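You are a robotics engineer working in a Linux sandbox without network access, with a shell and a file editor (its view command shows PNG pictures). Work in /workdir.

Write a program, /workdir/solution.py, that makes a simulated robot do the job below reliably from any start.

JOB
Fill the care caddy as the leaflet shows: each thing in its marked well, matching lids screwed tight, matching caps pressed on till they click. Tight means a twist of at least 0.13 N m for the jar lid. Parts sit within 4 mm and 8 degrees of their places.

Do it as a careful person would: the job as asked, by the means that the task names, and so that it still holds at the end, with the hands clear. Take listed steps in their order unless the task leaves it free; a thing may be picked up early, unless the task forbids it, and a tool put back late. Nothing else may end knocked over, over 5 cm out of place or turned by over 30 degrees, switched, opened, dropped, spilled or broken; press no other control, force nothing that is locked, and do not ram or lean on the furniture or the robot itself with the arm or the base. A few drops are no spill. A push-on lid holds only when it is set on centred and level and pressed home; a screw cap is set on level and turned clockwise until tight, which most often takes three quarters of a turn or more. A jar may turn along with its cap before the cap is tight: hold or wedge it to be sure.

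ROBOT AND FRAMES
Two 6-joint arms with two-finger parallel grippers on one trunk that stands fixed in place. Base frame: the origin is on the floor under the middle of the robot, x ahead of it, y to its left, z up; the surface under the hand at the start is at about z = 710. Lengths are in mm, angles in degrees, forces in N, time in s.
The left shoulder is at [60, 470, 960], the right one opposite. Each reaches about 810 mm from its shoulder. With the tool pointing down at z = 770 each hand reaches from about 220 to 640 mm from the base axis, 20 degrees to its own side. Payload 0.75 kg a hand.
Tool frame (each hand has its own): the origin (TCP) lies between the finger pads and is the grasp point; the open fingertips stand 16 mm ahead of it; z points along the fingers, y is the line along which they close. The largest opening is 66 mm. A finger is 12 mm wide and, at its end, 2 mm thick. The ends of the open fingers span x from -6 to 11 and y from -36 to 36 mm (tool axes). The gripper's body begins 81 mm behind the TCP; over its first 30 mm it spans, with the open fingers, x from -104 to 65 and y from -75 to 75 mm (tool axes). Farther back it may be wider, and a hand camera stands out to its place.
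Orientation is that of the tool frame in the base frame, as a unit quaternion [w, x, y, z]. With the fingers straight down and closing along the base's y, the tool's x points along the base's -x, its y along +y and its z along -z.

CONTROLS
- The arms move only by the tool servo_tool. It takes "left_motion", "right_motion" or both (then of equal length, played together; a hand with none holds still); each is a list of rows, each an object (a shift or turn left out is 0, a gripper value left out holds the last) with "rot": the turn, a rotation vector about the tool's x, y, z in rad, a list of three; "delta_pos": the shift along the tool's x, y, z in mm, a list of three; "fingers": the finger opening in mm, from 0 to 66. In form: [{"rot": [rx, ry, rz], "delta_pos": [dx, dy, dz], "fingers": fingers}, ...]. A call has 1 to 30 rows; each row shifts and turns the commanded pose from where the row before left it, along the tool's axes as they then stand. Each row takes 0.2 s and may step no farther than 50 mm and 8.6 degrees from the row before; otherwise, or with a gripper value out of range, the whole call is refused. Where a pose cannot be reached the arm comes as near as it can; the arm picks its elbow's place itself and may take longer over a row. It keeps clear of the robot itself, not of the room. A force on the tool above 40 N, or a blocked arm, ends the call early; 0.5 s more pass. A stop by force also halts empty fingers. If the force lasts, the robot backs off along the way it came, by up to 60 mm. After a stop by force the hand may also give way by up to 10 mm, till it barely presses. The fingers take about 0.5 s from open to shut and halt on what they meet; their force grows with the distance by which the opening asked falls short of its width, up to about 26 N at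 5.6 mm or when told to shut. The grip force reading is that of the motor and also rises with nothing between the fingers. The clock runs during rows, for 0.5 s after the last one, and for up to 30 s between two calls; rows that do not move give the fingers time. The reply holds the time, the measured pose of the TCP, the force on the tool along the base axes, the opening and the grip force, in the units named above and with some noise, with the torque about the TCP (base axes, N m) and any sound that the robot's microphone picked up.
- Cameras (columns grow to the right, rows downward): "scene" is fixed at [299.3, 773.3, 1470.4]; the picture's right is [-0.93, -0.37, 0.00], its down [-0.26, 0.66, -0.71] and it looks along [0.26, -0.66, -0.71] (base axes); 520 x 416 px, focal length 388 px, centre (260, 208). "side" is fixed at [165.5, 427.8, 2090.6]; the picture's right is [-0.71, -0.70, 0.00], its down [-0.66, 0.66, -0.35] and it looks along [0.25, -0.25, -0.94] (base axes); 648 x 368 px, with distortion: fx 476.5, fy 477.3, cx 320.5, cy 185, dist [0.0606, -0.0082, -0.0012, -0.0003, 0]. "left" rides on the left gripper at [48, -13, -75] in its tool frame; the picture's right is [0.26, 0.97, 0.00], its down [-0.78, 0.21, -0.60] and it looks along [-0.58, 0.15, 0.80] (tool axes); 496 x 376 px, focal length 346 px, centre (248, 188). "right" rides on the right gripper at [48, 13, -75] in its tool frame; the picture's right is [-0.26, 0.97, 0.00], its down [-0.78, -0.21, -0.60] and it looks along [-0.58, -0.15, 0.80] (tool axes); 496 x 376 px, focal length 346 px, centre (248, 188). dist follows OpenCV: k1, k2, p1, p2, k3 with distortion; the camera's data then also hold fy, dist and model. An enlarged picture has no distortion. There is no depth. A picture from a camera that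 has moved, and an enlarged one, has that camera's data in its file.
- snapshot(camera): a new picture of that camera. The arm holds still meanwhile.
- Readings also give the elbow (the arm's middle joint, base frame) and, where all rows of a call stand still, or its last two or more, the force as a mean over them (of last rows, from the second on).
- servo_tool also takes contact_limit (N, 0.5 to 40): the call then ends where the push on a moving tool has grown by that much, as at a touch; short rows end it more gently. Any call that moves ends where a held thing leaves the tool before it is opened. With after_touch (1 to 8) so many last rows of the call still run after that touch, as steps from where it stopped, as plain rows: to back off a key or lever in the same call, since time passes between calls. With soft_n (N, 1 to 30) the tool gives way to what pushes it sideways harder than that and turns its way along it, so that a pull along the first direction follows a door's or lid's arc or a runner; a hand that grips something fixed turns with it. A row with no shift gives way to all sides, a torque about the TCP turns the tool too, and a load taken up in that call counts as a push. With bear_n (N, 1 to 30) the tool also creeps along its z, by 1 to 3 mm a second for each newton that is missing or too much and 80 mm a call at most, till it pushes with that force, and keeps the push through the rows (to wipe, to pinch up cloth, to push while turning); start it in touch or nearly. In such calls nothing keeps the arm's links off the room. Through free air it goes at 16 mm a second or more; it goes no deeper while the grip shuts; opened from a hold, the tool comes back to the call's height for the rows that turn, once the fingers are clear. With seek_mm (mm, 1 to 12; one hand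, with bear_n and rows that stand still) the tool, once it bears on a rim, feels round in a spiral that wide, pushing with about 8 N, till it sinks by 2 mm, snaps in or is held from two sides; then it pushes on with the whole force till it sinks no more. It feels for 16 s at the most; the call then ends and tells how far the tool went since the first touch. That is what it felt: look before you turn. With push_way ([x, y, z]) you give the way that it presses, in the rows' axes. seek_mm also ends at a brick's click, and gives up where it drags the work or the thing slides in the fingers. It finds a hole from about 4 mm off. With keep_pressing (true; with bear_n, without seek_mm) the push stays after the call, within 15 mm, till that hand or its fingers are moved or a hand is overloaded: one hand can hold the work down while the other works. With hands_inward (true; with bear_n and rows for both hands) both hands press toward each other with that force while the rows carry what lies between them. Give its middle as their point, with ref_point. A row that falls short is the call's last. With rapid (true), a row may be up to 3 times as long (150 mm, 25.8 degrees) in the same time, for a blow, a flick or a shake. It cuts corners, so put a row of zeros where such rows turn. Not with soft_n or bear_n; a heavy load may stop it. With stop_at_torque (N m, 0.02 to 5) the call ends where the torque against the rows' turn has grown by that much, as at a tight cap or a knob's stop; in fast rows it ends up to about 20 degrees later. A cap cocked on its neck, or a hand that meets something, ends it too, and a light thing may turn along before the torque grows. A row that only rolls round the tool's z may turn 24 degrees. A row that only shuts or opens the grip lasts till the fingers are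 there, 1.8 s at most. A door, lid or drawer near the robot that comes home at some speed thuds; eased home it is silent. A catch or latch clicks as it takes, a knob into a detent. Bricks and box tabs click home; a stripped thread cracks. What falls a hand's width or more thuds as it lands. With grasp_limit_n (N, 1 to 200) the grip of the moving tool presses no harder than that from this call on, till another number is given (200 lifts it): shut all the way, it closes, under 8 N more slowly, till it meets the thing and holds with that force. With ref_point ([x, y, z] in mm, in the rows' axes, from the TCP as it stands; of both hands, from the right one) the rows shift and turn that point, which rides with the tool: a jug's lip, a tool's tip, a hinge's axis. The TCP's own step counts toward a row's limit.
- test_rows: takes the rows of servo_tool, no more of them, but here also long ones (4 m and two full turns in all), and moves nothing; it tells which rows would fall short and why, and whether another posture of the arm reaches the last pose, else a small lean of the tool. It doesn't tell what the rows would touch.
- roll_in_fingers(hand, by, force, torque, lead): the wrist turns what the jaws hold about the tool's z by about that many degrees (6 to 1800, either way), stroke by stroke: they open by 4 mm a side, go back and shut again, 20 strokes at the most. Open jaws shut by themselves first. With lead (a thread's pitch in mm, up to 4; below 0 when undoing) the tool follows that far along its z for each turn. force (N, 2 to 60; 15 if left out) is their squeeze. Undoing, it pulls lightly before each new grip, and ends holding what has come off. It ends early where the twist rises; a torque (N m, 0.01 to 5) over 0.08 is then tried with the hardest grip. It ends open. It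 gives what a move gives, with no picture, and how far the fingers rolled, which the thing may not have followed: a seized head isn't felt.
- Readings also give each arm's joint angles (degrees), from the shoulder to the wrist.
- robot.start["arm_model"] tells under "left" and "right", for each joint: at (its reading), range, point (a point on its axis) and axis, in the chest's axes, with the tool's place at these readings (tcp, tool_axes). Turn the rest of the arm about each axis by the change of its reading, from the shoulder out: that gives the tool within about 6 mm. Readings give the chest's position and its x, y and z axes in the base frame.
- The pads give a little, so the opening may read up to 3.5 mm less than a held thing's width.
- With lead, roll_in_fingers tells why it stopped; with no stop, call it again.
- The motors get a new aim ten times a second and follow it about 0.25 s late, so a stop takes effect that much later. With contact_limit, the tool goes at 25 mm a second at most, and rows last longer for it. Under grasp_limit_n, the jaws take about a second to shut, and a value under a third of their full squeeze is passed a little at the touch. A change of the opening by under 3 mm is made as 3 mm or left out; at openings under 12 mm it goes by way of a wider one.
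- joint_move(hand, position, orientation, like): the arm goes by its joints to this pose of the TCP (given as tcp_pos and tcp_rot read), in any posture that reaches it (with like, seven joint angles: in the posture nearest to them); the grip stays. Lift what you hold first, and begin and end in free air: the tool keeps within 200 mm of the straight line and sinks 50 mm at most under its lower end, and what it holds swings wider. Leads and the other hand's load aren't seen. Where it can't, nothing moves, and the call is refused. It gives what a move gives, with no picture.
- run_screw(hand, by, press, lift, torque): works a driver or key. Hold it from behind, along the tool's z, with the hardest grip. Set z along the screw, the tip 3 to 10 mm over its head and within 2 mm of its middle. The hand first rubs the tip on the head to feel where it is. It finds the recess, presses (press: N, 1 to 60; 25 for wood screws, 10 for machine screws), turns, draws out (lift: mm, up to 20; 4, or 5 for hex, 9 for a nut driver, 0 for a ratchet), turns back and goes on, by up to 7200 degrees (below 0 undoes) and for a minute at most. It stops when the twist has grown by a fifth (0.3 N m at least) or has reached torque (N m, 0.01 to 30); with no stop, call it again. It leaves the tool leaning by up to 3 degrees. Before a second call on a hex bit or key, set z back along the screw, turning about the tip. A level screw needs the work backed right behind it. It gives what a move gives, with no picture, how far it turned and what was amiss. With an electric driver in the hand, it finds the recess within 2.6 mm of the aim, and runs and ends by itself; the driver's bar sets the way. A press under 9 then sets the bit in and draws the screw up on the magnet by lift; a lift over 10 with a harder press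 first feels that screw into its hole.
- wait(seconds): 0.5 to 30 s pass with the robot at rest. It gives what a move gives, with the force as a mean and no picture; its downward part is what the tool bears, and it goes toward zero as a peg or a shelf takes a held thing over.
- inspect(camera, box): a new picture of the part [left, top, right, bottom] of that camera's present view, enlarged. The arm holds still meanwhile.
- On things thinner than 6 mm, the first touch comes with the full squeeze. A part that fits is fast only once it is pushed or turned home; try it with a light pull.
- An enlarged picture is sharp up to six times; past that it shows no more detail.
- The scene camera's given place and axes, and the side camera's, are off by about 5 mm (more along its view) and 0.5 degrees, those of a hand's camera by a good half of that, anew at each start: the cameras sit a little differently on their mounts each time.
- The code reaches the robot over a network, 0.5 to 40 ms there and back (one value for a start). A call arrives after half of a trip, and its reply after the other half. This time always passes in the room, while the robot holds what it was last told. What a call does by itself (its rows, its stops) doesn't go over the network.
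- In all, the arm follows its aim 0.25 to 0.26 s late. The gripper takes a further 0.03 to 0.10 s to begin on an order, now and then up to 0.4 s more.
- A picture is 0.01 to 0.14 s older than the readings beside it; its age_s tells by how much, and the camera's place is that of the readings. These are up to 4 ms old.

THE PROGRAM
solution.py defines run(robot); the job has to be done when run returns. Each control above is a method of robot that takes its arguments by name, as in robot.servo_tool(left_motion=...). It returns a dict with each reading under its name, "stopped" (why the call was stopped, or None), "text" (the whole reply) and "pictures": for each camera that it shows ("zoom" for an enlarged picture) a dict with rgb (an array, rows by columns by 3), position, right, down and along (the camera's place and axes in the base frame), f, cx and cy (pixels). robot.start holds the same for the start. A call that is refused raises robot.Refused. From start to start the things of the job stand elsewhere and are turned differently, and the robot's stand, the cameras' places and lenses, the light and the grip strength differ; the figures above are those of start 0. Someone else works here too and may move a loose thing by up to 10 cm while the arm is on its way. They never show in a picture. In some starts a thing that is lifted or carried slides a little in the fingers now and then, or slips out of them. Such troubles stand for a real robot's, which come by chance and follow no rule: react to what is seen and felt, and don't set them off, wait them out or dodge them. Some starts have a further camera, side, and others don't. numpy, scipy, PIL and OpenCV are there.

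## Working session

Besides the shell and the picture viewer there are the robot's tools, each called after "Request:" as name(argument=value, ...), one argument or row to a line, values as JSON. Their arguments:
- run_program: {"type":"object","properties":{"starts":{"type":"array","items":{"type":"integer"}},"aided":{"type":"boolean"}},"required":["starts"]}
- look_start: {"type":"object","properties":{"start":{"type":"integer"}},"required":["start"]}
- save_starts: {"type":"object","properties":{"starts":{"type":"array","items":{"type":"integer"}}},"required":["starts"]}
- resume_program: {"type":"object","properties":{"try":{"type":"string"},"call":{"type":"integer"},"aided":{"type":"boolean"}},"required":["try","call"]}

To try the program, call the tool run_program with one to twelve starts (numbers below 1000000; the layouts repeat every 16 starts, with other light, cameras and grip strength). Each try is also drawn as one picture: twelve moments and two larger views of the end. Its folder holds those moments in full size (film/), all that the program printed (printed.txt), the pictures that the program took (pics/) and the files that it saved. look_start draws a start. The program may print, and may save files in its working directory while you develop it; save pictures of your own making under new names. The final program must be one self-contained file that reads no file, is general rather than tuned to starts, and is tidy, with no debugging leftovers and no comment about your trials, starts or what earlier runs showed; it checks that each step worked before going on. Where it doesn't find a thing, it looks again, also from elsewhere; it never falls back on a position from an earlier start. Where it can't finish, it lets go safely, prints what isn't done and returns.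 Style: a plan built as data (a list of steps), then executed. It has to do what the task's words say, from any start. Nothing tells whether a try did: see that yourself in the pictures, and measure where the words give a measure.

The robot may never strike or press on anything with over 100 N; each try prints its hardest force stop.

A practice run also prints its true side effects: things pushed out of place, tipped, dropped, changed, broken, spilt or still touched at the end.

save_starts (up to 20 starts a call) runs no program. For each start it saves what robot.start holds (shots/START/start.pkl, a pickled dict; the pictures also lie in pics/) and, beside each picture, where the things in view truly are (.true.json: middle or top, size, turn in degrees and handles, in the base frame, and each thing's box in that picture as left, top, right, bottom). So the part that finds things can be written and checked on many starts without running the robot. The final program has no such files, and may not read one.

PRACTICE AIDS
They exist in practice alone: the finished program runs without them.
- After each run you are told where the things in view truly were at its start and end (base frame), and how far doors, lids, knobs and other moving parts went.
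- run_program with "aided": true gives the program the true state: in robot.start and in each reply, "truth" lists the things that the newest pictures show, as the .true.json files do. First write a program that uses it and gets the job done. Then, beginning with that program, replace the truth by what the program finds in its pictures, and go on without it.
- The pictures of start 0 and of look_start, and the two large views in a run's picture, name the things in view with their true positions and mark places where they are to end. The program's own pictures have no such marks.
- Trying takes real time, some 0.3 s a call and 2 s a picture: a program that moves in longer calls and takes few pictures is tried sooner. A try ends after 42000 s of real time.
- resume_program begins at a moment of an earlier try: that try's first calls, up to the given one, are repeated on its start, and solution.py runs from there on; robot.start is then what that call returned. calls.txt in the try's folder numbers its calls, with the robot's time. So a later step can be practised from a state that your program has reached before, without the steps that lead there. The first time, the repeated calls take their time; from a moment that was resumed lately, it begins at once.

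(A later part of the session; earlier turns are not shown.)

```bash
cd /workdir; cat src/5_world.py
```

```text
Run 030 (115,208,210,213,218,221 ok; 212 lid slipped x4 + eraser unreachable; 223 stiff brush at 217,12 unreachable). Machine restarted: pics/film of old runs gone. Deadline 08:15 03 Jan
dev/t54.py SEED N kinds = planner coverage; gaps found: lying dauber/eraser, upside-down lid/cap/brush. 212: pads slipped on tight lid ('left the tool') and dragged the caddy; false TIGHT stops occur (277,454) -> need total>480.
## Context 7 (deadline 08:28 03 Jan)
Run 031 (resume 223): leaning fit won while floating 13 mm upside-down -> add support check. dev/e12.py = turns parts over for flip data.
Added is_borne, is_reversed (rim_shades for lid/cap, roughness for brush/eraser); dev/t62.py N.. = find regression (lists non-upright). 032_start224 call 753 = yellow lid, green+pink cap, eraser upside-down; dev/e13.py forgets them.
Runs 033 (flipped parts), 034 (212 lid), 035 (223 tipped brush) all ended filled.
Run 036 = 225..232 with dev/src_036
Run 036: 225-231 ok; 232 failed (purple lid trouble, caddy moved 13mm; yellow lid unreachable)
# ---------------------------------------------------------------- what stands where

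COMPASS = np.array([rot_z(45 * k)[:2, 0] for k in range(8)]).T


class Thing:
    """A part of the kit; T is its pose, or None while that is not known."""

    def __init__(self, name, part):
        self.name = name
        self.shape, self.colour, self.well, self.host = part
        self.T = None
        self.former = pose([450, 70, MAT])   # its last pose before it was lost
        self.placed = self.done = False   # at its goal; and also screwed, pressed or pushed home
        self.sought = True   # no search for it is due
        self.turned = 0   # how far a lid has been screwed on

    @property
    def middle(self):
        return apply(self.T, self.shape.middle)

    @property
    def tilt_doubt(self):
        """How well its tilt is known: one that rests flat has an axis upright, or lies on its round side."""
        rise = np.abs(self.T[2, :3])
        return 0.3 if rise.max() > 0.9995 or (self.shape.round and rise[2] < 0.03) else 2.0

    def lose(self):
        self.former = self.former if self.T is None else self.T
        self.T, self.placed, self.done, self.sought = None, False, False, False

    def paint(self, name):
        return self.colour if name == "own" else name


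class World:
    """The mat, the caddy and the parts, and how they are found in pictures."""

    def __init__(self, calibration):
        self.calibration = calibration
        self.things = {name: Thing(name, part) for name, part in PARTS.items()}
        self.mat = None

    @property
    def caddy(self):
        return shifted(self.calibration.caddy, (MAT - CADDY_TOP) * UP)

    def solids(self, but=()):
        """Shape and pose of the caddy and of each part whose place is known."""
        known = [(t.shape, t.T) for t in self.things.values() if t.T is not None and t not in but]
        return known if CADDY in but else known + [(CADDY, self.caddy)]

    def furniture(self):
        return [(shape, self.mat @ T) for shape, T in FURNITURE] + [PLATFORM]

    def filled(self, things):
        """Shape and pose of the caddy and of these parts at their goals."""
        return [(CADDY, self.caddy), *((thing.shape, self.goal(thing)) for thing in things)]

    def loose(self):
        """The parts that are known to stand about."""
        return [thing for thing in self.things.values() if thing.T is not None and not thing.placed]

    def goal(self, thing):
        if thing.host:
            return self.goal(self.things[thing.host]) @ pose(SEAT[thing.shape] * UP)
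        return self.calibration.caddy @ pose([*thing.well, -WELL_DEPTH])

    def track_caddy(self, view):
        """Update the caddy's place from a view, allowing that it was nudged; what is in it moves along."""
        calibration, doubt = self.calibration, self.calibration.P.copy()
        for shift, turn in ((0, 0), (3, 0.8), (25, 6)):
            calibration.loosen(shift, turn)
            seen = calibration.update(view, lambda points: self.hidden(view, points, [CADDY]))
            if seen is not False:
                break
        if not seen:
            calibration.P = doubt
        log('   caddy', seen, shift, calibration.last, calibration.place)  #dbg
        for thing in self.things.values():
            if thing.placed:
                thing.T = self.goal(thing)
        return seen

    def level(self, points):
        """The height of the top that lies under each point."""
        on_mat = (np.abs(apply(inverse(self.mat), points)[..., :2]) < MAT_HALF).all(-1)
        on_caddy = (np.abs(apply(inverse(self.caddy), points)[..., :2]) < CADDY.half[:2]).all(-1)
        return np.where(on_caddy, CADDY_TOP, np.where(on_mat, MAT, TABLE))

    def hidden(self, view, points, but=(), margin=1.0):
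        """Which points the eye cannot see for other things."""
        covered = np.zeros(len(points), bool)
        way = unit(view.eye - points)
        for shape, T in self.solids(but):
            to = apply(T, shape.middle) - points
            along = np.maximum(np.sum(to * way, 1), 0)
            near = ~covered & (norm(to - along[:, None] * way) < norm(shape.half))
            if near.any():
                back = inverse(T)
                covered[near] = shape.hides(apply(back, points[near]), apply(back, view.eye),
                                            -0.3 if shape is CADDY else margin)
        return covered

    def find_mat(self, views):
        best = (0.0, None)
        for turn in np.arange(-2, 2.1, 0.5):
            T, half = pose([500, 50, MAT], rot_z(turn)), np.array([300, 640])
            seen = [view.from_above(view.clear * 255, T, 0.5, half) > 250 for view in views]
            blue = sum(s * (view.from_above(view.likeness("mat"), T, 0.5, half) - 110.0) for view, s in zip(views, seen))
            votes = np.float32(blue / np.maximum(sum(seen), 1))
            _, score, _, at = cv2.minMaxLoc(cv2.matchTemplate(votes, np.ones(np.int32(MAT_HALF[::-1]), np.float32), cv2.TM_CCORR))
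            if score > best[0]:
                corner = np.array([2 * at[0] - 1 - half[0], half[1] - 2 * at[1] + 1])
                best = (score, T @ pose([*corner + MAT_HALF * [1, -1], 0]))
        if best[1] is None:
            raise Trouble("the mat was not found")
        self.mat = best[1]

    # Fitting a part's shape to pictures

    def outline(self, thing, T, view):
        """The points of the part's outline that this view shows, with their pixels and normals there."""
        shape = thing.shape
        seen = shape.outline(apply(inverse(T), view.eye))
        points = apply(T, shape.edge_points[seen])
        shown = view.sees(points)
        shown[shown] = ~self.hidden(view, points[shown], [thing])
        seen = seen[shown]
        return (shape.edge_points[seen], shape.edge_lengths[seen],
                *view.across(points[shown], shape.edge_ways[seen] @ T[:3, :3].T))

    def scores(self, thing, T, views, shifts=np.zeros((1, 3))):
        """How well edges and colours bear out the part at pose T, for each shift of it."""
        shape, middle = thing.shape, apply(T, thing.shape.middle)
        edge, colour, length, area = np.zeros(len(shifts)), np.zeros(len(shifts)), 0.0, 0.0
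        for view in views:
            moves = (view.project(middle + shifts) - view.project(middle))[:, None]
            _, lengths, pixels, normals = self.outline(thing, T, view)
            doubled = np.c_[normals[:, 0] ** 2 - normals[:, 1] ** 2, 2 * normals[:, 0] * normals[:, 1]]
            outward = normals * np.sign(np.sum((pixels - view.project(middle)) * normals, 1))[:, None]
            sides = lengths[:, None] * np.maximum(outward @ COMPASS, 0) ** 4
            along = np.sum(sample(view.grain, pixels + moves)[..., :2] * doubled, 2) / 1000 @ sides / (sides.sum(0) + 0.1)
            worth = np.minimum(sides.sum(0), 10)
            edge += np.sqrt(np.maximum(along, 0)) @ worth
            length += worth.sum()
            eye = apply(inverse(T), view.eye)
            weight = np.sum(unit(eye - shape.skin) * shape.normals[shape.skin_faces], 1)
            skin = apply(T, shape.skin)
            shown = (weight > 0.2) & (shape.skin_paints != "any") & view.sees(skin)
            shown[shown] = ~shape.hides(shape.skin[shown], eye) & ~self.hidden(view, skin[shown], [thing])
            weight *= np.where(shape.skin_paints == "own", 1, 0.4)
            for paint in set(shape.skin_paints[shown]):
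                these = shown & (shape.skin_paints == paint)
                likeness = view.likeness(thing.paint(paint))
                colour += sample(likeness, view.project(skin[these]) + moves) @ weight[these] / 255
            area += weight[shown].sum()
        return (edge / (length + 3)) ** 2, colour / (area + 5)

    def fit(self, thing, T, views, prior, reaches=(4, 2.5, 1.5)):
        """Pull the part's outline onto the edges in the views; prior tells how firmly T holds."""
        start = T
< truncated lines 211-217 >
...cale, 2))
                    trust = lengths / 12 * strength / (strength + 0.02) / (0.1 + (0.6 / scale) ** 2)
                    marks.append((view, points, normals, pixels + offsets[:, None] * normals, scale, trust))
            for _ in range(3):
                H, pull = prior.copy(), -prior @ step_between(start, T)
                for view, points, normals, found, scale, trust in marks:
                    miss = np.sum((found - view.project(apply(T, points))) * normals, 1) / scale
                    weight = trust / (1 + (2.5 * miss / reach) ** 2) ** 2
                    J = view.slopes(T, points, normals) / scale
                    H += J.T @ (J * weight[:, None])
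                    pull += J.T @ (weight * miss)
                T = nudged(T, np.linalg.solve(H, pull))
        return T

    def fit_resting(self, thing, T, views, shift, turn):
        """Fit a part within these shifts and turns from T, and turn it end for end if its looks say so."""
        shape = thing.shape
        T = self.fit(thing, T, views, firmness(T, shift, turn, pivot=shape.middle))
        if self.is_reversed(thing, T, views):
            T = T @ pose(shape.height * UP, rot_x(180))
            T = self.fit(thing, T, views, firmness(T, shift, turn, pivot=shape.middle))
        return T

    def is_reversed(self, thing, T, views):
        """Whether the part at pose T shows its bristles, its lettering or its hollow at the wrong end."""
        if thing.shape in ROUGH:
            rough, plain = (self.roughness(thing, T, views, *zone) for zone in ROUGH[thing.shape])
            return rough < plain - 0.1
        if thing.shape in HOLLOW and abs(T[2, 2]) > 0.9:
            shades = self.rim_shades(thing, T, views)
            if len(shades) > 15:
                return (np.median(shades) > 0.17) == (T[2, 2] > 0)
        before = thing.former if thing.T is None else thing.T
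        return thing.shape in HOLLOW and T[:3, 2] @ before[:3, 2] < -0.5   # one that rolls keeps its axis

    def roughness(self, thing, T, views, height, half):
        """How rough the part's skin looks, from 0 to 1, in a box of these half sizes at that height."""
        shape, total, area = thing.shape, 1.0, 2.0
        normals, skin = shape.normals[shape.skin_faces], apply(T, shape.skin)
        zone = (np.abs(shape.skin - height * UP) < half).all(1)
        for view in views:
            weight = np.sum(unit(apply(inverse(T), view.eye) - shape.skin) * normals, 1)
            shown = zone & (weight > 0.25) & view.sees(skin)
            shown[shown] = ~self.hidden(view, skin[shown], [thing])
            total += sample(view.grain, view.project(skin[shown]))[:, 2] / 1000 @ weight[shown]
            area += weight[shown].sum()
        return total / area

    def rim_shades(self, thing, T, views):
        """All round the upper end of a lid or cap: how much darker it is inside than where a rim would be."""
        end, shades = apply(T, thing.shape.height * UP * (T[2, 2] > 0)), []
        rings = np.array([end + loop_points(0, 0, 1, 1, None, 0.17)[0] * (HOLLOW[thing.shape] + out) for out in (1.5, -2)])
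        for view in views:
            shown = view.sees(rings).all(0) & ~self.hidden(view, rings[0], [thing]) & (unit(view.eye - end)[2] > 0.4)
            rim, inside = log_colour(sample(view.rgb, view.project(rings)))[:, shown, 2]
            shades.extend(rim - inside)
        return shades

    def resting(self, shape, R, place):
        """The poses in which a part may rest with its middle over the place: flat, or tipped over the mat's edge."""
        place = np.r_[place[:2], MAT]
        flat, here = shape.lying(R, place, max(self.level(place), MAT)), apply(inverse(self.mat), place)
        beyond = np.abs(here[:2]) - MAT_HALF
        k = np.argmax(beyond)
        if beyond[k] < -4 or self.level(place) == CADDY_TOP:
            return [flat]
        out, corners = self.mat[:3, k] * np.sign(here[k]), apply(flat, shape.corners)
        foot = (corners[corners[:, 2] < MAT + 2] - place) @ out + beyond[k]
        poses = [flat] if beyond[k] < 4 else []
        if foot.min() < 3 and foot.max() > 10:
            tip, rise = 0.0, apply(flat, shape.middle)[2] - MAT
            for _ in range(4):
                tip = math.atan2(MAT - TABLE, max(foot.max() * math.cos(tip) - rise * math.sin(tip), 0.8 * np.ptp(foot) / 2))
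            poses.append(shape.lying(rot(np.cross(UP, out) * tip) @ R, place, TABLE))
        if foot.min() > -3 or not poses:
            poses.append(shape.lying(R, place, TABLE))
        return poses

    def settle(self, thing, R, place, views):
        """The best score and pose of a part that rests near the place with about these axes."""
        best = (0.0, None)
        for T in self.resting(thing.shape, R, place):
            tipped = angle_between(T[2, :3], R[2]) > 1
            T = self.fit_resting(thing, T, views, [8, 8, 0.7], [2 if tipped else 0.2] * 2 + [12])
            score = self.score(thing, T, views)
            if score > best[0]:
                best = (score, T)
        return best

    def seeds(self, thing, paint, views, height, around, radius, levels):
        """Free places over tops of these levels where the paint stands out at that height in most views, and how much."""
        T, half = pose([*around[:2], height]), np.broadcast_to(radius, 2)
        rows, columns = np.indices(half[::-1])
        places = apply(T, np.stack([2 * columns - half[0], half[1] - 2 * rows, 0 * rows], -1))
        votes, voters = 0.0, 0.2
        for view in views:
            steep = 1 / (1 + ((places[0, :, 0] - view.eye[0]) ** 2 + (places[:, :1, 1] - view.eye[1]) ** 2)
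                         / (view.eye[2] - height) ** 2) ** 2
            weight = np.float32(steep) * (view.from_above(view.clear * 255, T, 0.5, half) > 250)
            votes = votes + weight * view.from_above(cv2.multiply(view.likeness(paint), view.standout, scale=1 / 255), T, 0.5, half)
            voters = voters + weight
        free = self.in_reach(places) & np.isin(self.level(places), levels)
        for shape, S in self.solids([thing, CADDY]) + self.furniture()[1:]:
            middle = apply(S, shape.middle)
            near = norm((places - middle)[..., :2]) < norm(shape.half)
            free[near] &= shape.distance(apply(inverse(S), places[near] + UP * (middle[2] - height))) > 2
        votes = cv2.GaussianBlur(np.float32(votes / voters * free), (0, 0), 0.3 * thing.shape.half[:2].mean())
        peaks = free & (votes == cv2.dilate(votes, np.ones((13, 13)))) & (votes > max(10, 0.3 * votes.max()))
        return best_first(zip(votes[peaks], places[peaks]))[:14 if paint in ("black", "dull") else 4]

    def in_reach(self, places):
        x, y, _ = np.moveaxis(apply(inverse(self.mat), places), -1, 0)
        return (x < MAT_HALF[0] + 45) & (np.abs(y) < MAT_HALF[1] + 150) & (places[..., 0] > 180)

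    def guesses(self, thing, poses, views, shifts, rate=lambda edge, colour: (edge + 0.05) * colour):
        """The score of each pose at its best shift, and that shifted pose; the best come first."""
        scores = [rate(*self.scores(thing, T, views, shifts)) for T in poses]
        return best_first((score.max(), shifted(T, shifts[score.argmax()])) for score, T in zip(scores, poses))

    def search(self, thing, views, around, radius, way, on_caddy=False):
        """The best score and pose of the part within the radius, lying in this way."""
        shape, (rest, period), guesses = thing.shape, way, []
        turns = [rot_z(yaw) @ rest for yaw in range(0, max(period, 1), 15)]
        shifts = lattice(max(15, 0.9 * shape.half[0]), 1.2 + shape.half[0] / 30, [0])
        for paint, patch in shape.patches.items():
            height = apply(shape.lying(rest, (0, 0), CADDY_TOP if on_caddy else MAT - 2), patch)[2]
            levels = [CADDY_TOP] if on_caddy else [TABLE, MAT]
            for _, seed in self.seeds(thing, thing.paint(paint), views, height, around, radius, levels):
                poses = [shape.lying(R, seed + R @ (shape.middle - patch), self.level(seed)) for R in turns]
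                guesses += self.guesses(thing, poses, self.best_views(views, seed, 3), shifts)[:3]
        middles = [(T[:3, :3], apply(T, shape.middle)) for _, T in best_first(guesses)[:5]]
        return best_first([(0.0, None), *(self.settle(thing, R, at, self.best_views(views, at, 6)) for R, at in middles)])[0]

    def search_leaning(self, thing, views, around, radius):
        """The best score and pose of a part that may lean on something or stick in a well."""
        shape, patch, guesses, fits = thing.shape, thing.shape.patches["own"], [], [(0.0, None)]
        turns = [rot_z(way) @ rot_x(tilt) @ rot_z(spin) for tilt in range(0, 181, 20)
                 for way in np.linspace(0, 360, 1 + int(17.5 * math.sin(math.radians(tilt))), endpoint=False)
                 for spin in np.arange(0, max(shape.period, 1), 22.5)]
        seeds = best_first(seed for height in range(726, 800, 12) for seed in self.seeds(
            thing, thing.colour, views, height, around, radius, [TABLE, MAT, CADDY_TOP]))
        for _ in range(3):
            if seeds:
                seed = seeds[0][1]
                poses = [pose(seed - R @ patch, R) for R in turns]
                guesses += self.guesses(thing, poses, self.best_views(views, seed, 3), lattice(18, 3.6, range(-18, 19, 6)))[:6]
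                seeds = [(votes, place) for votes, place in seeds if norm(place - seed) > 30]
        for _, T in best_first(guesses)[:10]:
            near = self.best_views(views, apply(T, shape.middle), 6)
            for reaches in ((6, 4, 2.5), (4, 2.5, 1.5)):
                T = self.fit(thing, T, near, firmness(T, [8] * 3, [12] * 3, pivot=shape.middle), reaches)
            if apply(T, shape.corners)[:, 2].min() > TABLE - 3:
                fits.append((self.score(thing, T, near) * (1 if self.is_borne(thing, T) else 0.5), T))
        return best_first(fits)[0]

    def is_borne(self, thing, T):
        """Whether the part touches something on all sides of its middle, so that it can stay at pose T."""
        points = apply(T, np.r_[thing.shape.corners, thing.shape.skin])
        gaps = [shape.distance(apply(inverse(S), points)) for shape, S in self.solids([thing]) + self.furniture()]
        feet = points[np.min([points[:, 2] - TABLE, *gaps], 0) < 4] - apply(T, thing.shape.middle)
        return (feet[:, :2] @ COMPASS > -10).any(0).all()

    def refit(self, thing, view):
        """The pose of a resting part in a close view, which may show it some way off."""
        T, shape = thing.T, thing.shape
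        T = self.fit_resting(thing, T, [view], [4, 4, 1], [thing.tilt_doubt] * 2 + [5])
        way = max(shape.rests(), key=lambda way: way[0][2] @ T[2, :3] if not shape.round else -abs(way[0][2, 2] - T[2, 2]))
        score, other = self.search(thing, [view], thing.middle, 50, way, self.level(thing.middle) == CADDY_TOP)
        return other if score > 1.15 * self.score(thing, T, [view]) + 0.02 else T

    def fit_held(self, thing, T, view, shift, swing):
        """The pose of a held part, within that shift and that swing about the pads from T."""
        prior = firmness(T, [shift, 1, shift], [1.5, swing, 1.5], view.tool[:3, :3], apply(inverse(T) @ view.tool, PAD))
        return self.fit(thing, T, [view], prior, (3, 2, 1.2, 0.8))

    def search_held(self, thing, T, view):
        """The pose of a held part, which may have slid or swung far between the pads."""
        axes, pad = view.tool[:3, :3], apply(view.tool, PAD)
        shifts = np.array([(x, 0, z) for x in np.arange(-6, 6.1, 1.5) for z in (-1.5, 0, 1.5)]) @ axes.T
        down = unit(axes[2, 1] * axes[:, 1] - UP)
        poses = [shifted(pose(pad, rot(axes[:, 1] * math.radians(swing))) @ pose(-pad) @ T, slid * down)
                 for swing in range(-36, 37, 6) for slid in np.arange(-4.5, 0.8 * norm(thing.shape.half), 4.5)]
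        guesses = self.guesses(thing, poses, [view], shifts, likely)
        fits = [self.fit_held(thing, T, view, 2, 2), *(self.fit_held(thing, S, view, 3, 4) for _, S in guesses[:3])]
        worth = [self.shows(thing, S, [view]) for S in fits] * np.array([1.2, 1, 1, 1])
        log('   held', worth)  #dbg
        return fits[worth.argmax()]

    def score(self, thing, T, views):
        edge, colour = self.scores(thing, T, views)
        return edge[0] * colour[0]

    def shows(self, thing, T, views):
        """How well close views bear out the part at pose T."""
        edge, colour = self.scores(thing, T, views)
        self.last = (edge[0], colour[0])  #dbg
        return likely(edge[0], colour[0])

    def shows_in_place(self, thing, views):
        """How well the views bear out the part at its goal; a lid may still stand higher."""
        rise = THREAD_RISE / 2 * (thing.shape is LID)
        goal = shifted(self.goal(thing), rise * UP)
        T = self.fit(thing, goal, views, firmness(goal, [2, 2, 1.5 + rise], [2, 2, 2]))
        score = self.shows(thing, T, views)
        log('in place', thing.name, self.shows(thing, T, views), self.last, (T - self.goal(thing))[:3, 3], angle_between(T[:3, 2], UP))  #dbg
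        draw(self, thing, T, views[0], 'place')  #dbg
        if thing.shape is LID:
            score = 2 * (score - self.shows_open_jar(thing, views))
        return score * alike(T, goal, 4.5 + rise, 6)

    def shows_open_jar(self, lid, views):
        """How well the views bear out the lid's jar without it."""
        jar, T, lid.T = self.things[lid.host], lid.T, None
        score = self.shows(jar, self.goal(jar), views)
        log('   open jar', score)  #dbg
        lid.T = T
        return score

    @staticmethod
    def best_views(views, point, count):
        """The views that show most of the space around the point, the nearer the better."""
        cloud = point + 20 * np.r_[np.eye(3), -np.eye(3)]
        worth = [view.sees(cloud).mean() ** 3 * unit(view.eye - point)[2] / norm(view.eye - point) for view in views]
        return [views[k] for k in np.argsort(worth)[::-1][:count] if worth[k] > 0.25 * max(worth)]


def best_first(scored):
    return sorted(scored, key=lambda pair: -pair[0])


def lattice(radius, step, heights):
    """Evenly spaced shifts within a radius, at these heights."""
    steps = step * np.arange(-(radius // step), radius // step + 1)
    return np.array([(x, y, z) for x, y, z in product(steps, steps, heights) if math.hypot(x, y) <= radius])


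def likely(edge, colour):
    """The score in a close view, where glare, shade and exposure may change a colour beyond recognition."""
    return edge * (0.35 + 0.65 * colour)


def firmness(T, shift, turn, axes=np.eye(3), pivot=np.zeros(3)):
    """Weights that hold pose T within these shifts (mm) of its pivot and turns (degrees) about the axes."""
    own = np.kron(np.eye(2), axes.T @ T[:3, :3])
    own[:3, 3:] = own[:3, :3] @ np.cross(np.eye(3), pivot).T
    return own.T @ np.diag(1 / np.r_[shift, np.radians(turn)] ** 2) @ own
```

```bash
cd /workdir; cat src/7_looking.py; sed -n 130,150p src/5_world.py
```

```text
# ---------------------------------------------------------------- moving about and looking

SEARCH_ORDER = [name for word in ("bottle", "jar", "lid", "cap", "red", "blue", "medium", "soft", "eraser", "white",
                                  "stiff", "black") for name in PARTS if word in name.split()]   # plainest first
SURVEY_ROWS = {"left": (0, 150, 300, 450, 600), "right": (-50, -200, -350, -480)}
EVERYWHERE = (450, 70), (260, 620)   # the middle and the half sizes of the space that is searched
IN_PLACE = 0.27   # the least score of a part that is seen at its goal


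class Scout:
    """Takes the hands safely from place to place and finds things with their cameras."""

    def __init__(self, robot):
        self.robot = robot
        self.arms = [Arm(robot, "left"), Arm(robot, "right")]
        self.calibration = Calibration(self.arms)
        self.world = World(self.calibration)
        self.caddy_lost = False   # it is no longer where it was last seen
        self.swings = (0, 20, -20)   # of the hands in a survey, in the order in which they are tried

    def travel(self, arm, goal, fingers=None):
        """Go to these joint readings by the lowest way that keeps clear of everything."""
        if self.world.mat is None:
            return arm.go(np.linspace(arm.q, goal, 9)[1:], 35, fingers=fingers)
        relief = Relief(self.world.furniture() + self.world.solids([arm.load]))
        points = hand_points(max(arm.width, fingers or 0))
        if arm.load:
            points = np.r_[points, apply(arm.grip, arm.load.shape.corners)]
        best = (-1, None)
        for height, back in product((0, 780, 810, 840, 870, 900, 940), (0, 48)):
            ends = [arm.raised(q, max(height - arm.tool_at(q)[2, 3], 0), back) for q in (arm.q, goal)]
            across = np.linspace(*ends, 3 + int(np.abs(ends[1] - ends[0]).max() / 1.5))
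            margin = relief.clearance(np.array([arm.tool_at(q) for q in across]), points, 20 if arm.load else 14).min()
            if margin >= best[0]:
                best = (margin, [*np.linspace(arm.q, ends[0], 4)[1:], *across[1:], *np.linspace(ends[1], goal, 4)[1:]])
            if margin == Relief.MARGINS[-1]:
                break
        log('travel', arm.side, height, back, best[0])  #dbg
        arm.go(best[1], 26 if arm.load else 35, fingers=fingers)

    def park(self, arm):
        goal = arm.solve(pose([230, -480 * arm.sign, 990], pointing(0)))
        if np.abs(goal - arm.q).max() > 5:
            self.travel(arm, goal, None if arm.load else OPEN)

    def withdraw(self):
        for arm in sorted(self.arms, key=lambda arm: abs(arm.tool[1, 3])):
            self.park(arm)

    def take_turn(self, arm):
        """The other arm makes room for this one."""
        self.park(self.arms[1 - self.arms.index(arm)])

    def look(self, arm):
        arm.rest()
        view = View(self.robot.snapshot(camera=arm.side)["pictures"][arm.side], arm)
        if arm.load:
            arm.load.T = view.tool @ arm.grip
        return view

    def look_from(self, arm, q):
        self.take_turn(arm)
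        self.travel(arm, q, OPEN)
        return self.look(arm)

    @staticmethod
    def viewpoints(arm, point, distances, leans, swings):
        """Joint readings, well above the table, at which the camera has the point in its free view."""
        for distance, lean, swing in product(distances, leans, swings):
            R = pointing(heading(point - arm.shoulder) + swing, lean)
            T = pose(point - R @ apply(arm.mount, distance * unit([0, -0.17, 1])), R)
            q = arm.solve(T, 5)
            if T[2, 3] > 860 and T[0, 3] < 570 and q is not None and q[2] > 30:
                yield q

    # At the start

    def find_caddy(self):
        """Search for the caddy from above, with a hand that is free."""
        best = (0, None, None)
        free = [arm for arm in self.arms if not arm.load]
        for arm, y in product(free, (50, -70, 170)):
            q = next(self.viewpoints(arm, [500, y, CADDY_TOP], [350], range(-20, 50, 5), [0]), None)
            if q is not None:
                view = self.look_from(arm, q)
                score, T = self.calibration.top.search(view, pose([510, y, CADDY_TOP]), 160, range(0, 360, 6))
                best = max(best, (score, T, view), key=lambda found: found[0])
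            if best[0] > 200 or (best[0] > 100 and y == 170):
                break
        if best[0] < 60:
            raise Trouble("the caddy was not found")
        self.calibration.restart(best[1])
        self.world.track_caddy(best[2])
        self.caddy_lost = False

    def calibrate(self, arm):
        """Look at the caddy from the places that tell most about this arm's errors."""
        calibration, views = self.calibration, []
        for k in range(12):
            spots, distances = ([0], (350, 410)) if len(views) < 2 else ((-80, 80), (200, 270, 340))
            options = [q for u in spots for q in self.viewpoints(
                arm, apply(calibration.caddy, [u, 0, 0]), distances, range(-25, 41, 10), range(-60, 61, 20) if k else [0])]
            worth = [calibration.worth(arm, q) if k else arm.tool_at(q)[2, 3] for q in options]
            view = self.look_from(arm, options[np.argsort(worth)[len(views) - k - 1]])
            if self.world.track_caddy(view):
                views.append(view)
            if len(views) == 8:
                break
        if len(views) < 5:
            raise Trouble(f"the {arm.side} arm could not be calibrated")
        calibration.balance(arm, views)
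        return views

    def survey(self, arm):
        """Pictures of this arm's side of the table."""
        views = []
        for row, y in enumerate(SURVEY_ROWS[arm.side]):
            for x in (280, 440, 590)[::1 if row % 2 else -1]:
                q = next(self.viewpoints(arm, [x, y, MAT], (370, 340), range(-25, 30, 5), self.swings), None)
                if q is not None:
                    views.append(self.look_from(arm, q))
                    self.world.track_caddy(views[-1])
        return views

    def take_stock(self):
        self.withdraw()
        self.find_caddy()
        views, wide = [], []
        for arm in self.arms:
            views += self.calibrate(arm)
            wide += self.survey(arm)
        for view in views + wide:
            view.place()
        self.world.find_mat(wide)
        for name in SEARCH_ORDER:
            if not self.find(self.world.things[name], views + wide, *EVERYWHERE, 0.12):
                self.world.things[name].lose()

    # Finding parts

    def find(self, thing, views, around, radius, least, anywhere=False):
        """Search the views for the part, lying in any way or, if need be, anywhere; returns whether it was found."""
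        best = (least, None)
        for on_caddy, (rank, way) in product((False, True)[:1 + anywhere], enumerate(thing.shape.rests())):
            score, T = self.world.search(thing, views, around, radius, way, on_caddy)
            best = max(best, (score - 0.02 * rank, T), key=lambda found: found[0])
            if best[0] > 0.3 and not anywhere:
                break
        if anywhere and best[0] < 0.48:
            score, T = self.world.search_leaning(thing, views, around, radius)
            log('leaning', best[0], score)  #dbg
            best = max(best, (0.87 * score - 0.03, T), key=lambda found: found[0])
        thing.T = best[1]
        log('find', thing.name, round(best[0], 2), None if thing.T is None else thing.middle, None if thing.T is None else thing.T[2, :3])  #dbg
        if thing.T is not None and anywhere: draw(self.world, thing, thing.T, self.world.best_views(views, thing.middle, 1)[0], 'found')  #dbg
        return thing.T is not None

    def views_of(self, place, arms, swings):
        """Pictures of a place from above, from several sides."""
        views = []
        for arm, swing in product(arms, swings):
            q = next(self.viewpoints(arm, place, (380, 340, 300), range(-15, 45, 5), (swing, swing / 2, 0)), None)
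            if q is not None:
                views.append(self.look_from(arm, q))
                self.watch_caddy(views[-1])
        return views

    def look_near(self, thing):
        """Look for a lost part around its last place, and at its goal if that is near; returns whether it is found."""
        place, goal = np.r_[apply(thing.former, thing.shape.middle)[:2], MAT], self.world.goal(thing)
        arm = min(self.arms, key=lambda arm: norm(place - arm.shoulder))
        views = self.views_of(place, [arm], (-35, 0, 35))
        if views and norm((goal[:3, 3] - place)[:2]) < 80 and self.world.shows_in_place(thing, views) > IN_PLACE:
            thing.T, thing.placed = self.world.goal(thing), True
        return thing.placed or (bool(views) and self.find(thing, views, place, 140, 0.22, True))

    def look_for_lost(self):
        """Look anew for what is lost; for parts near where they were, and then everywhere from other sides."""
        if self.caddy_lost:
            self.find_caddy()
        lost = [thing for thing in self.world.things.values() if thing.T is None and not thing.sought]
        missing = [thing for thing in lost if not self.look_near(thing)]
        if missing:
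            self.swings = np.roll(self.swings, 1)
            views = [view for arm in self.arms for view in self.survey(arm)]
            for thing in missing:
                if not self.find(thing, views, *EVERYWHERE, 0.12, True):
                    print(f"{thing.name}: it is nowhere to be seen")
        for thing in lost:
            thing.sought = True

    def confirm(self, thing, view):
        """Refit a resting part to a close view, or else count it as lost."""
        self.watch_caddy(view)
        T = min(self.world.refit(thing, view) @ thing.shape.spins, key=lambda like: norm((like - thing.T)[:3, :3].ravel()))
        log('check', thing.name, self.world.shows(thing, T, [view]), self.world.last, (T - thing.T)[:3, 3], np.degrees(rot_vector(T[:3, :3] @ thing.T[:3, :3].T)))  #dbg
        draw(self.world, thing, T, view, 'check')  #dbg
        if self.world.shows(thing, T, [view]) < 0.2:
            thing.lose()
            raise Trouble(f"the {thing.name} is not where it was")
        thing.T = T

    def confirm_in_place(self, thing, view):
        """See that a part sits at its goal, or else count it as lost."""
        self.watch_caddy(view)
        if self.caddy_lost:
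            raise Trouble("the caddy has moved")
        if self.world.shows_in_place(thing, [view]) < IN_PLACE:
            thing.lose()
            raise Trouble("it does not sit in its place")

    def watch_caddy(self, view):
        if self.world.track_caddy(view) is False:
            self.caddy_lost = True
        return (shape.edge_points[seen], shape.edge_lengths[seen],
                *view.across(points[shown], shape.edge_ways[seen] @ T[:3, :3].T))

    def scores(self, thing, T, views, shifts=np.zeros((1, 3))):
        """How well edges and colours bear out the part at pose T, for each shift of it."""
        shape, middle = thing.shape, apply(T, thing.shape.middle)
        edge, colour, length, area = np.zeros(len(shifts)), np.zeros(len(shifts)), 0.0, 0.0
        for view in views:
            moves = (view.project(middle + shifts) - view.project(middle))[:, None]
            _, lengths, pixels, normals = self.outline(thing, T, view)
            doubled = np.c_[normals[:, 0] ** 2 - normals[:, 1] ** 2, 2 * normals[:, 0] * normals[:, 1]]
            outward = normals * np.sign(np.sum((pixels - view.project(middle)) * normals, 1))[:, None]
            sides = lengths[:, None] * np.maximum(outward @ COMPASS, 0) ** 4
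            along = np.sum(sample(view.grain, pixels + moves)[..., :2] * doubled, 2) / 1000 @ sides / (sides.sum(0) + 0.1)
            worth = np.minimum(sides.sum(0), 10)
            edge += np.sqrt(np.maximum(along, 0)) @ worth
            length += worth.sum()
            eye = apply(inverse(T), view.eye)
            weight = np.sum(unit(eye - shape.skin) * shape.normals[shape.skin_faces], 1)
            skin = apply(T, shape.skin)
            shown = (weight > 0.2) & (shape.skin_paints != "any") & view.sees(skin)
```

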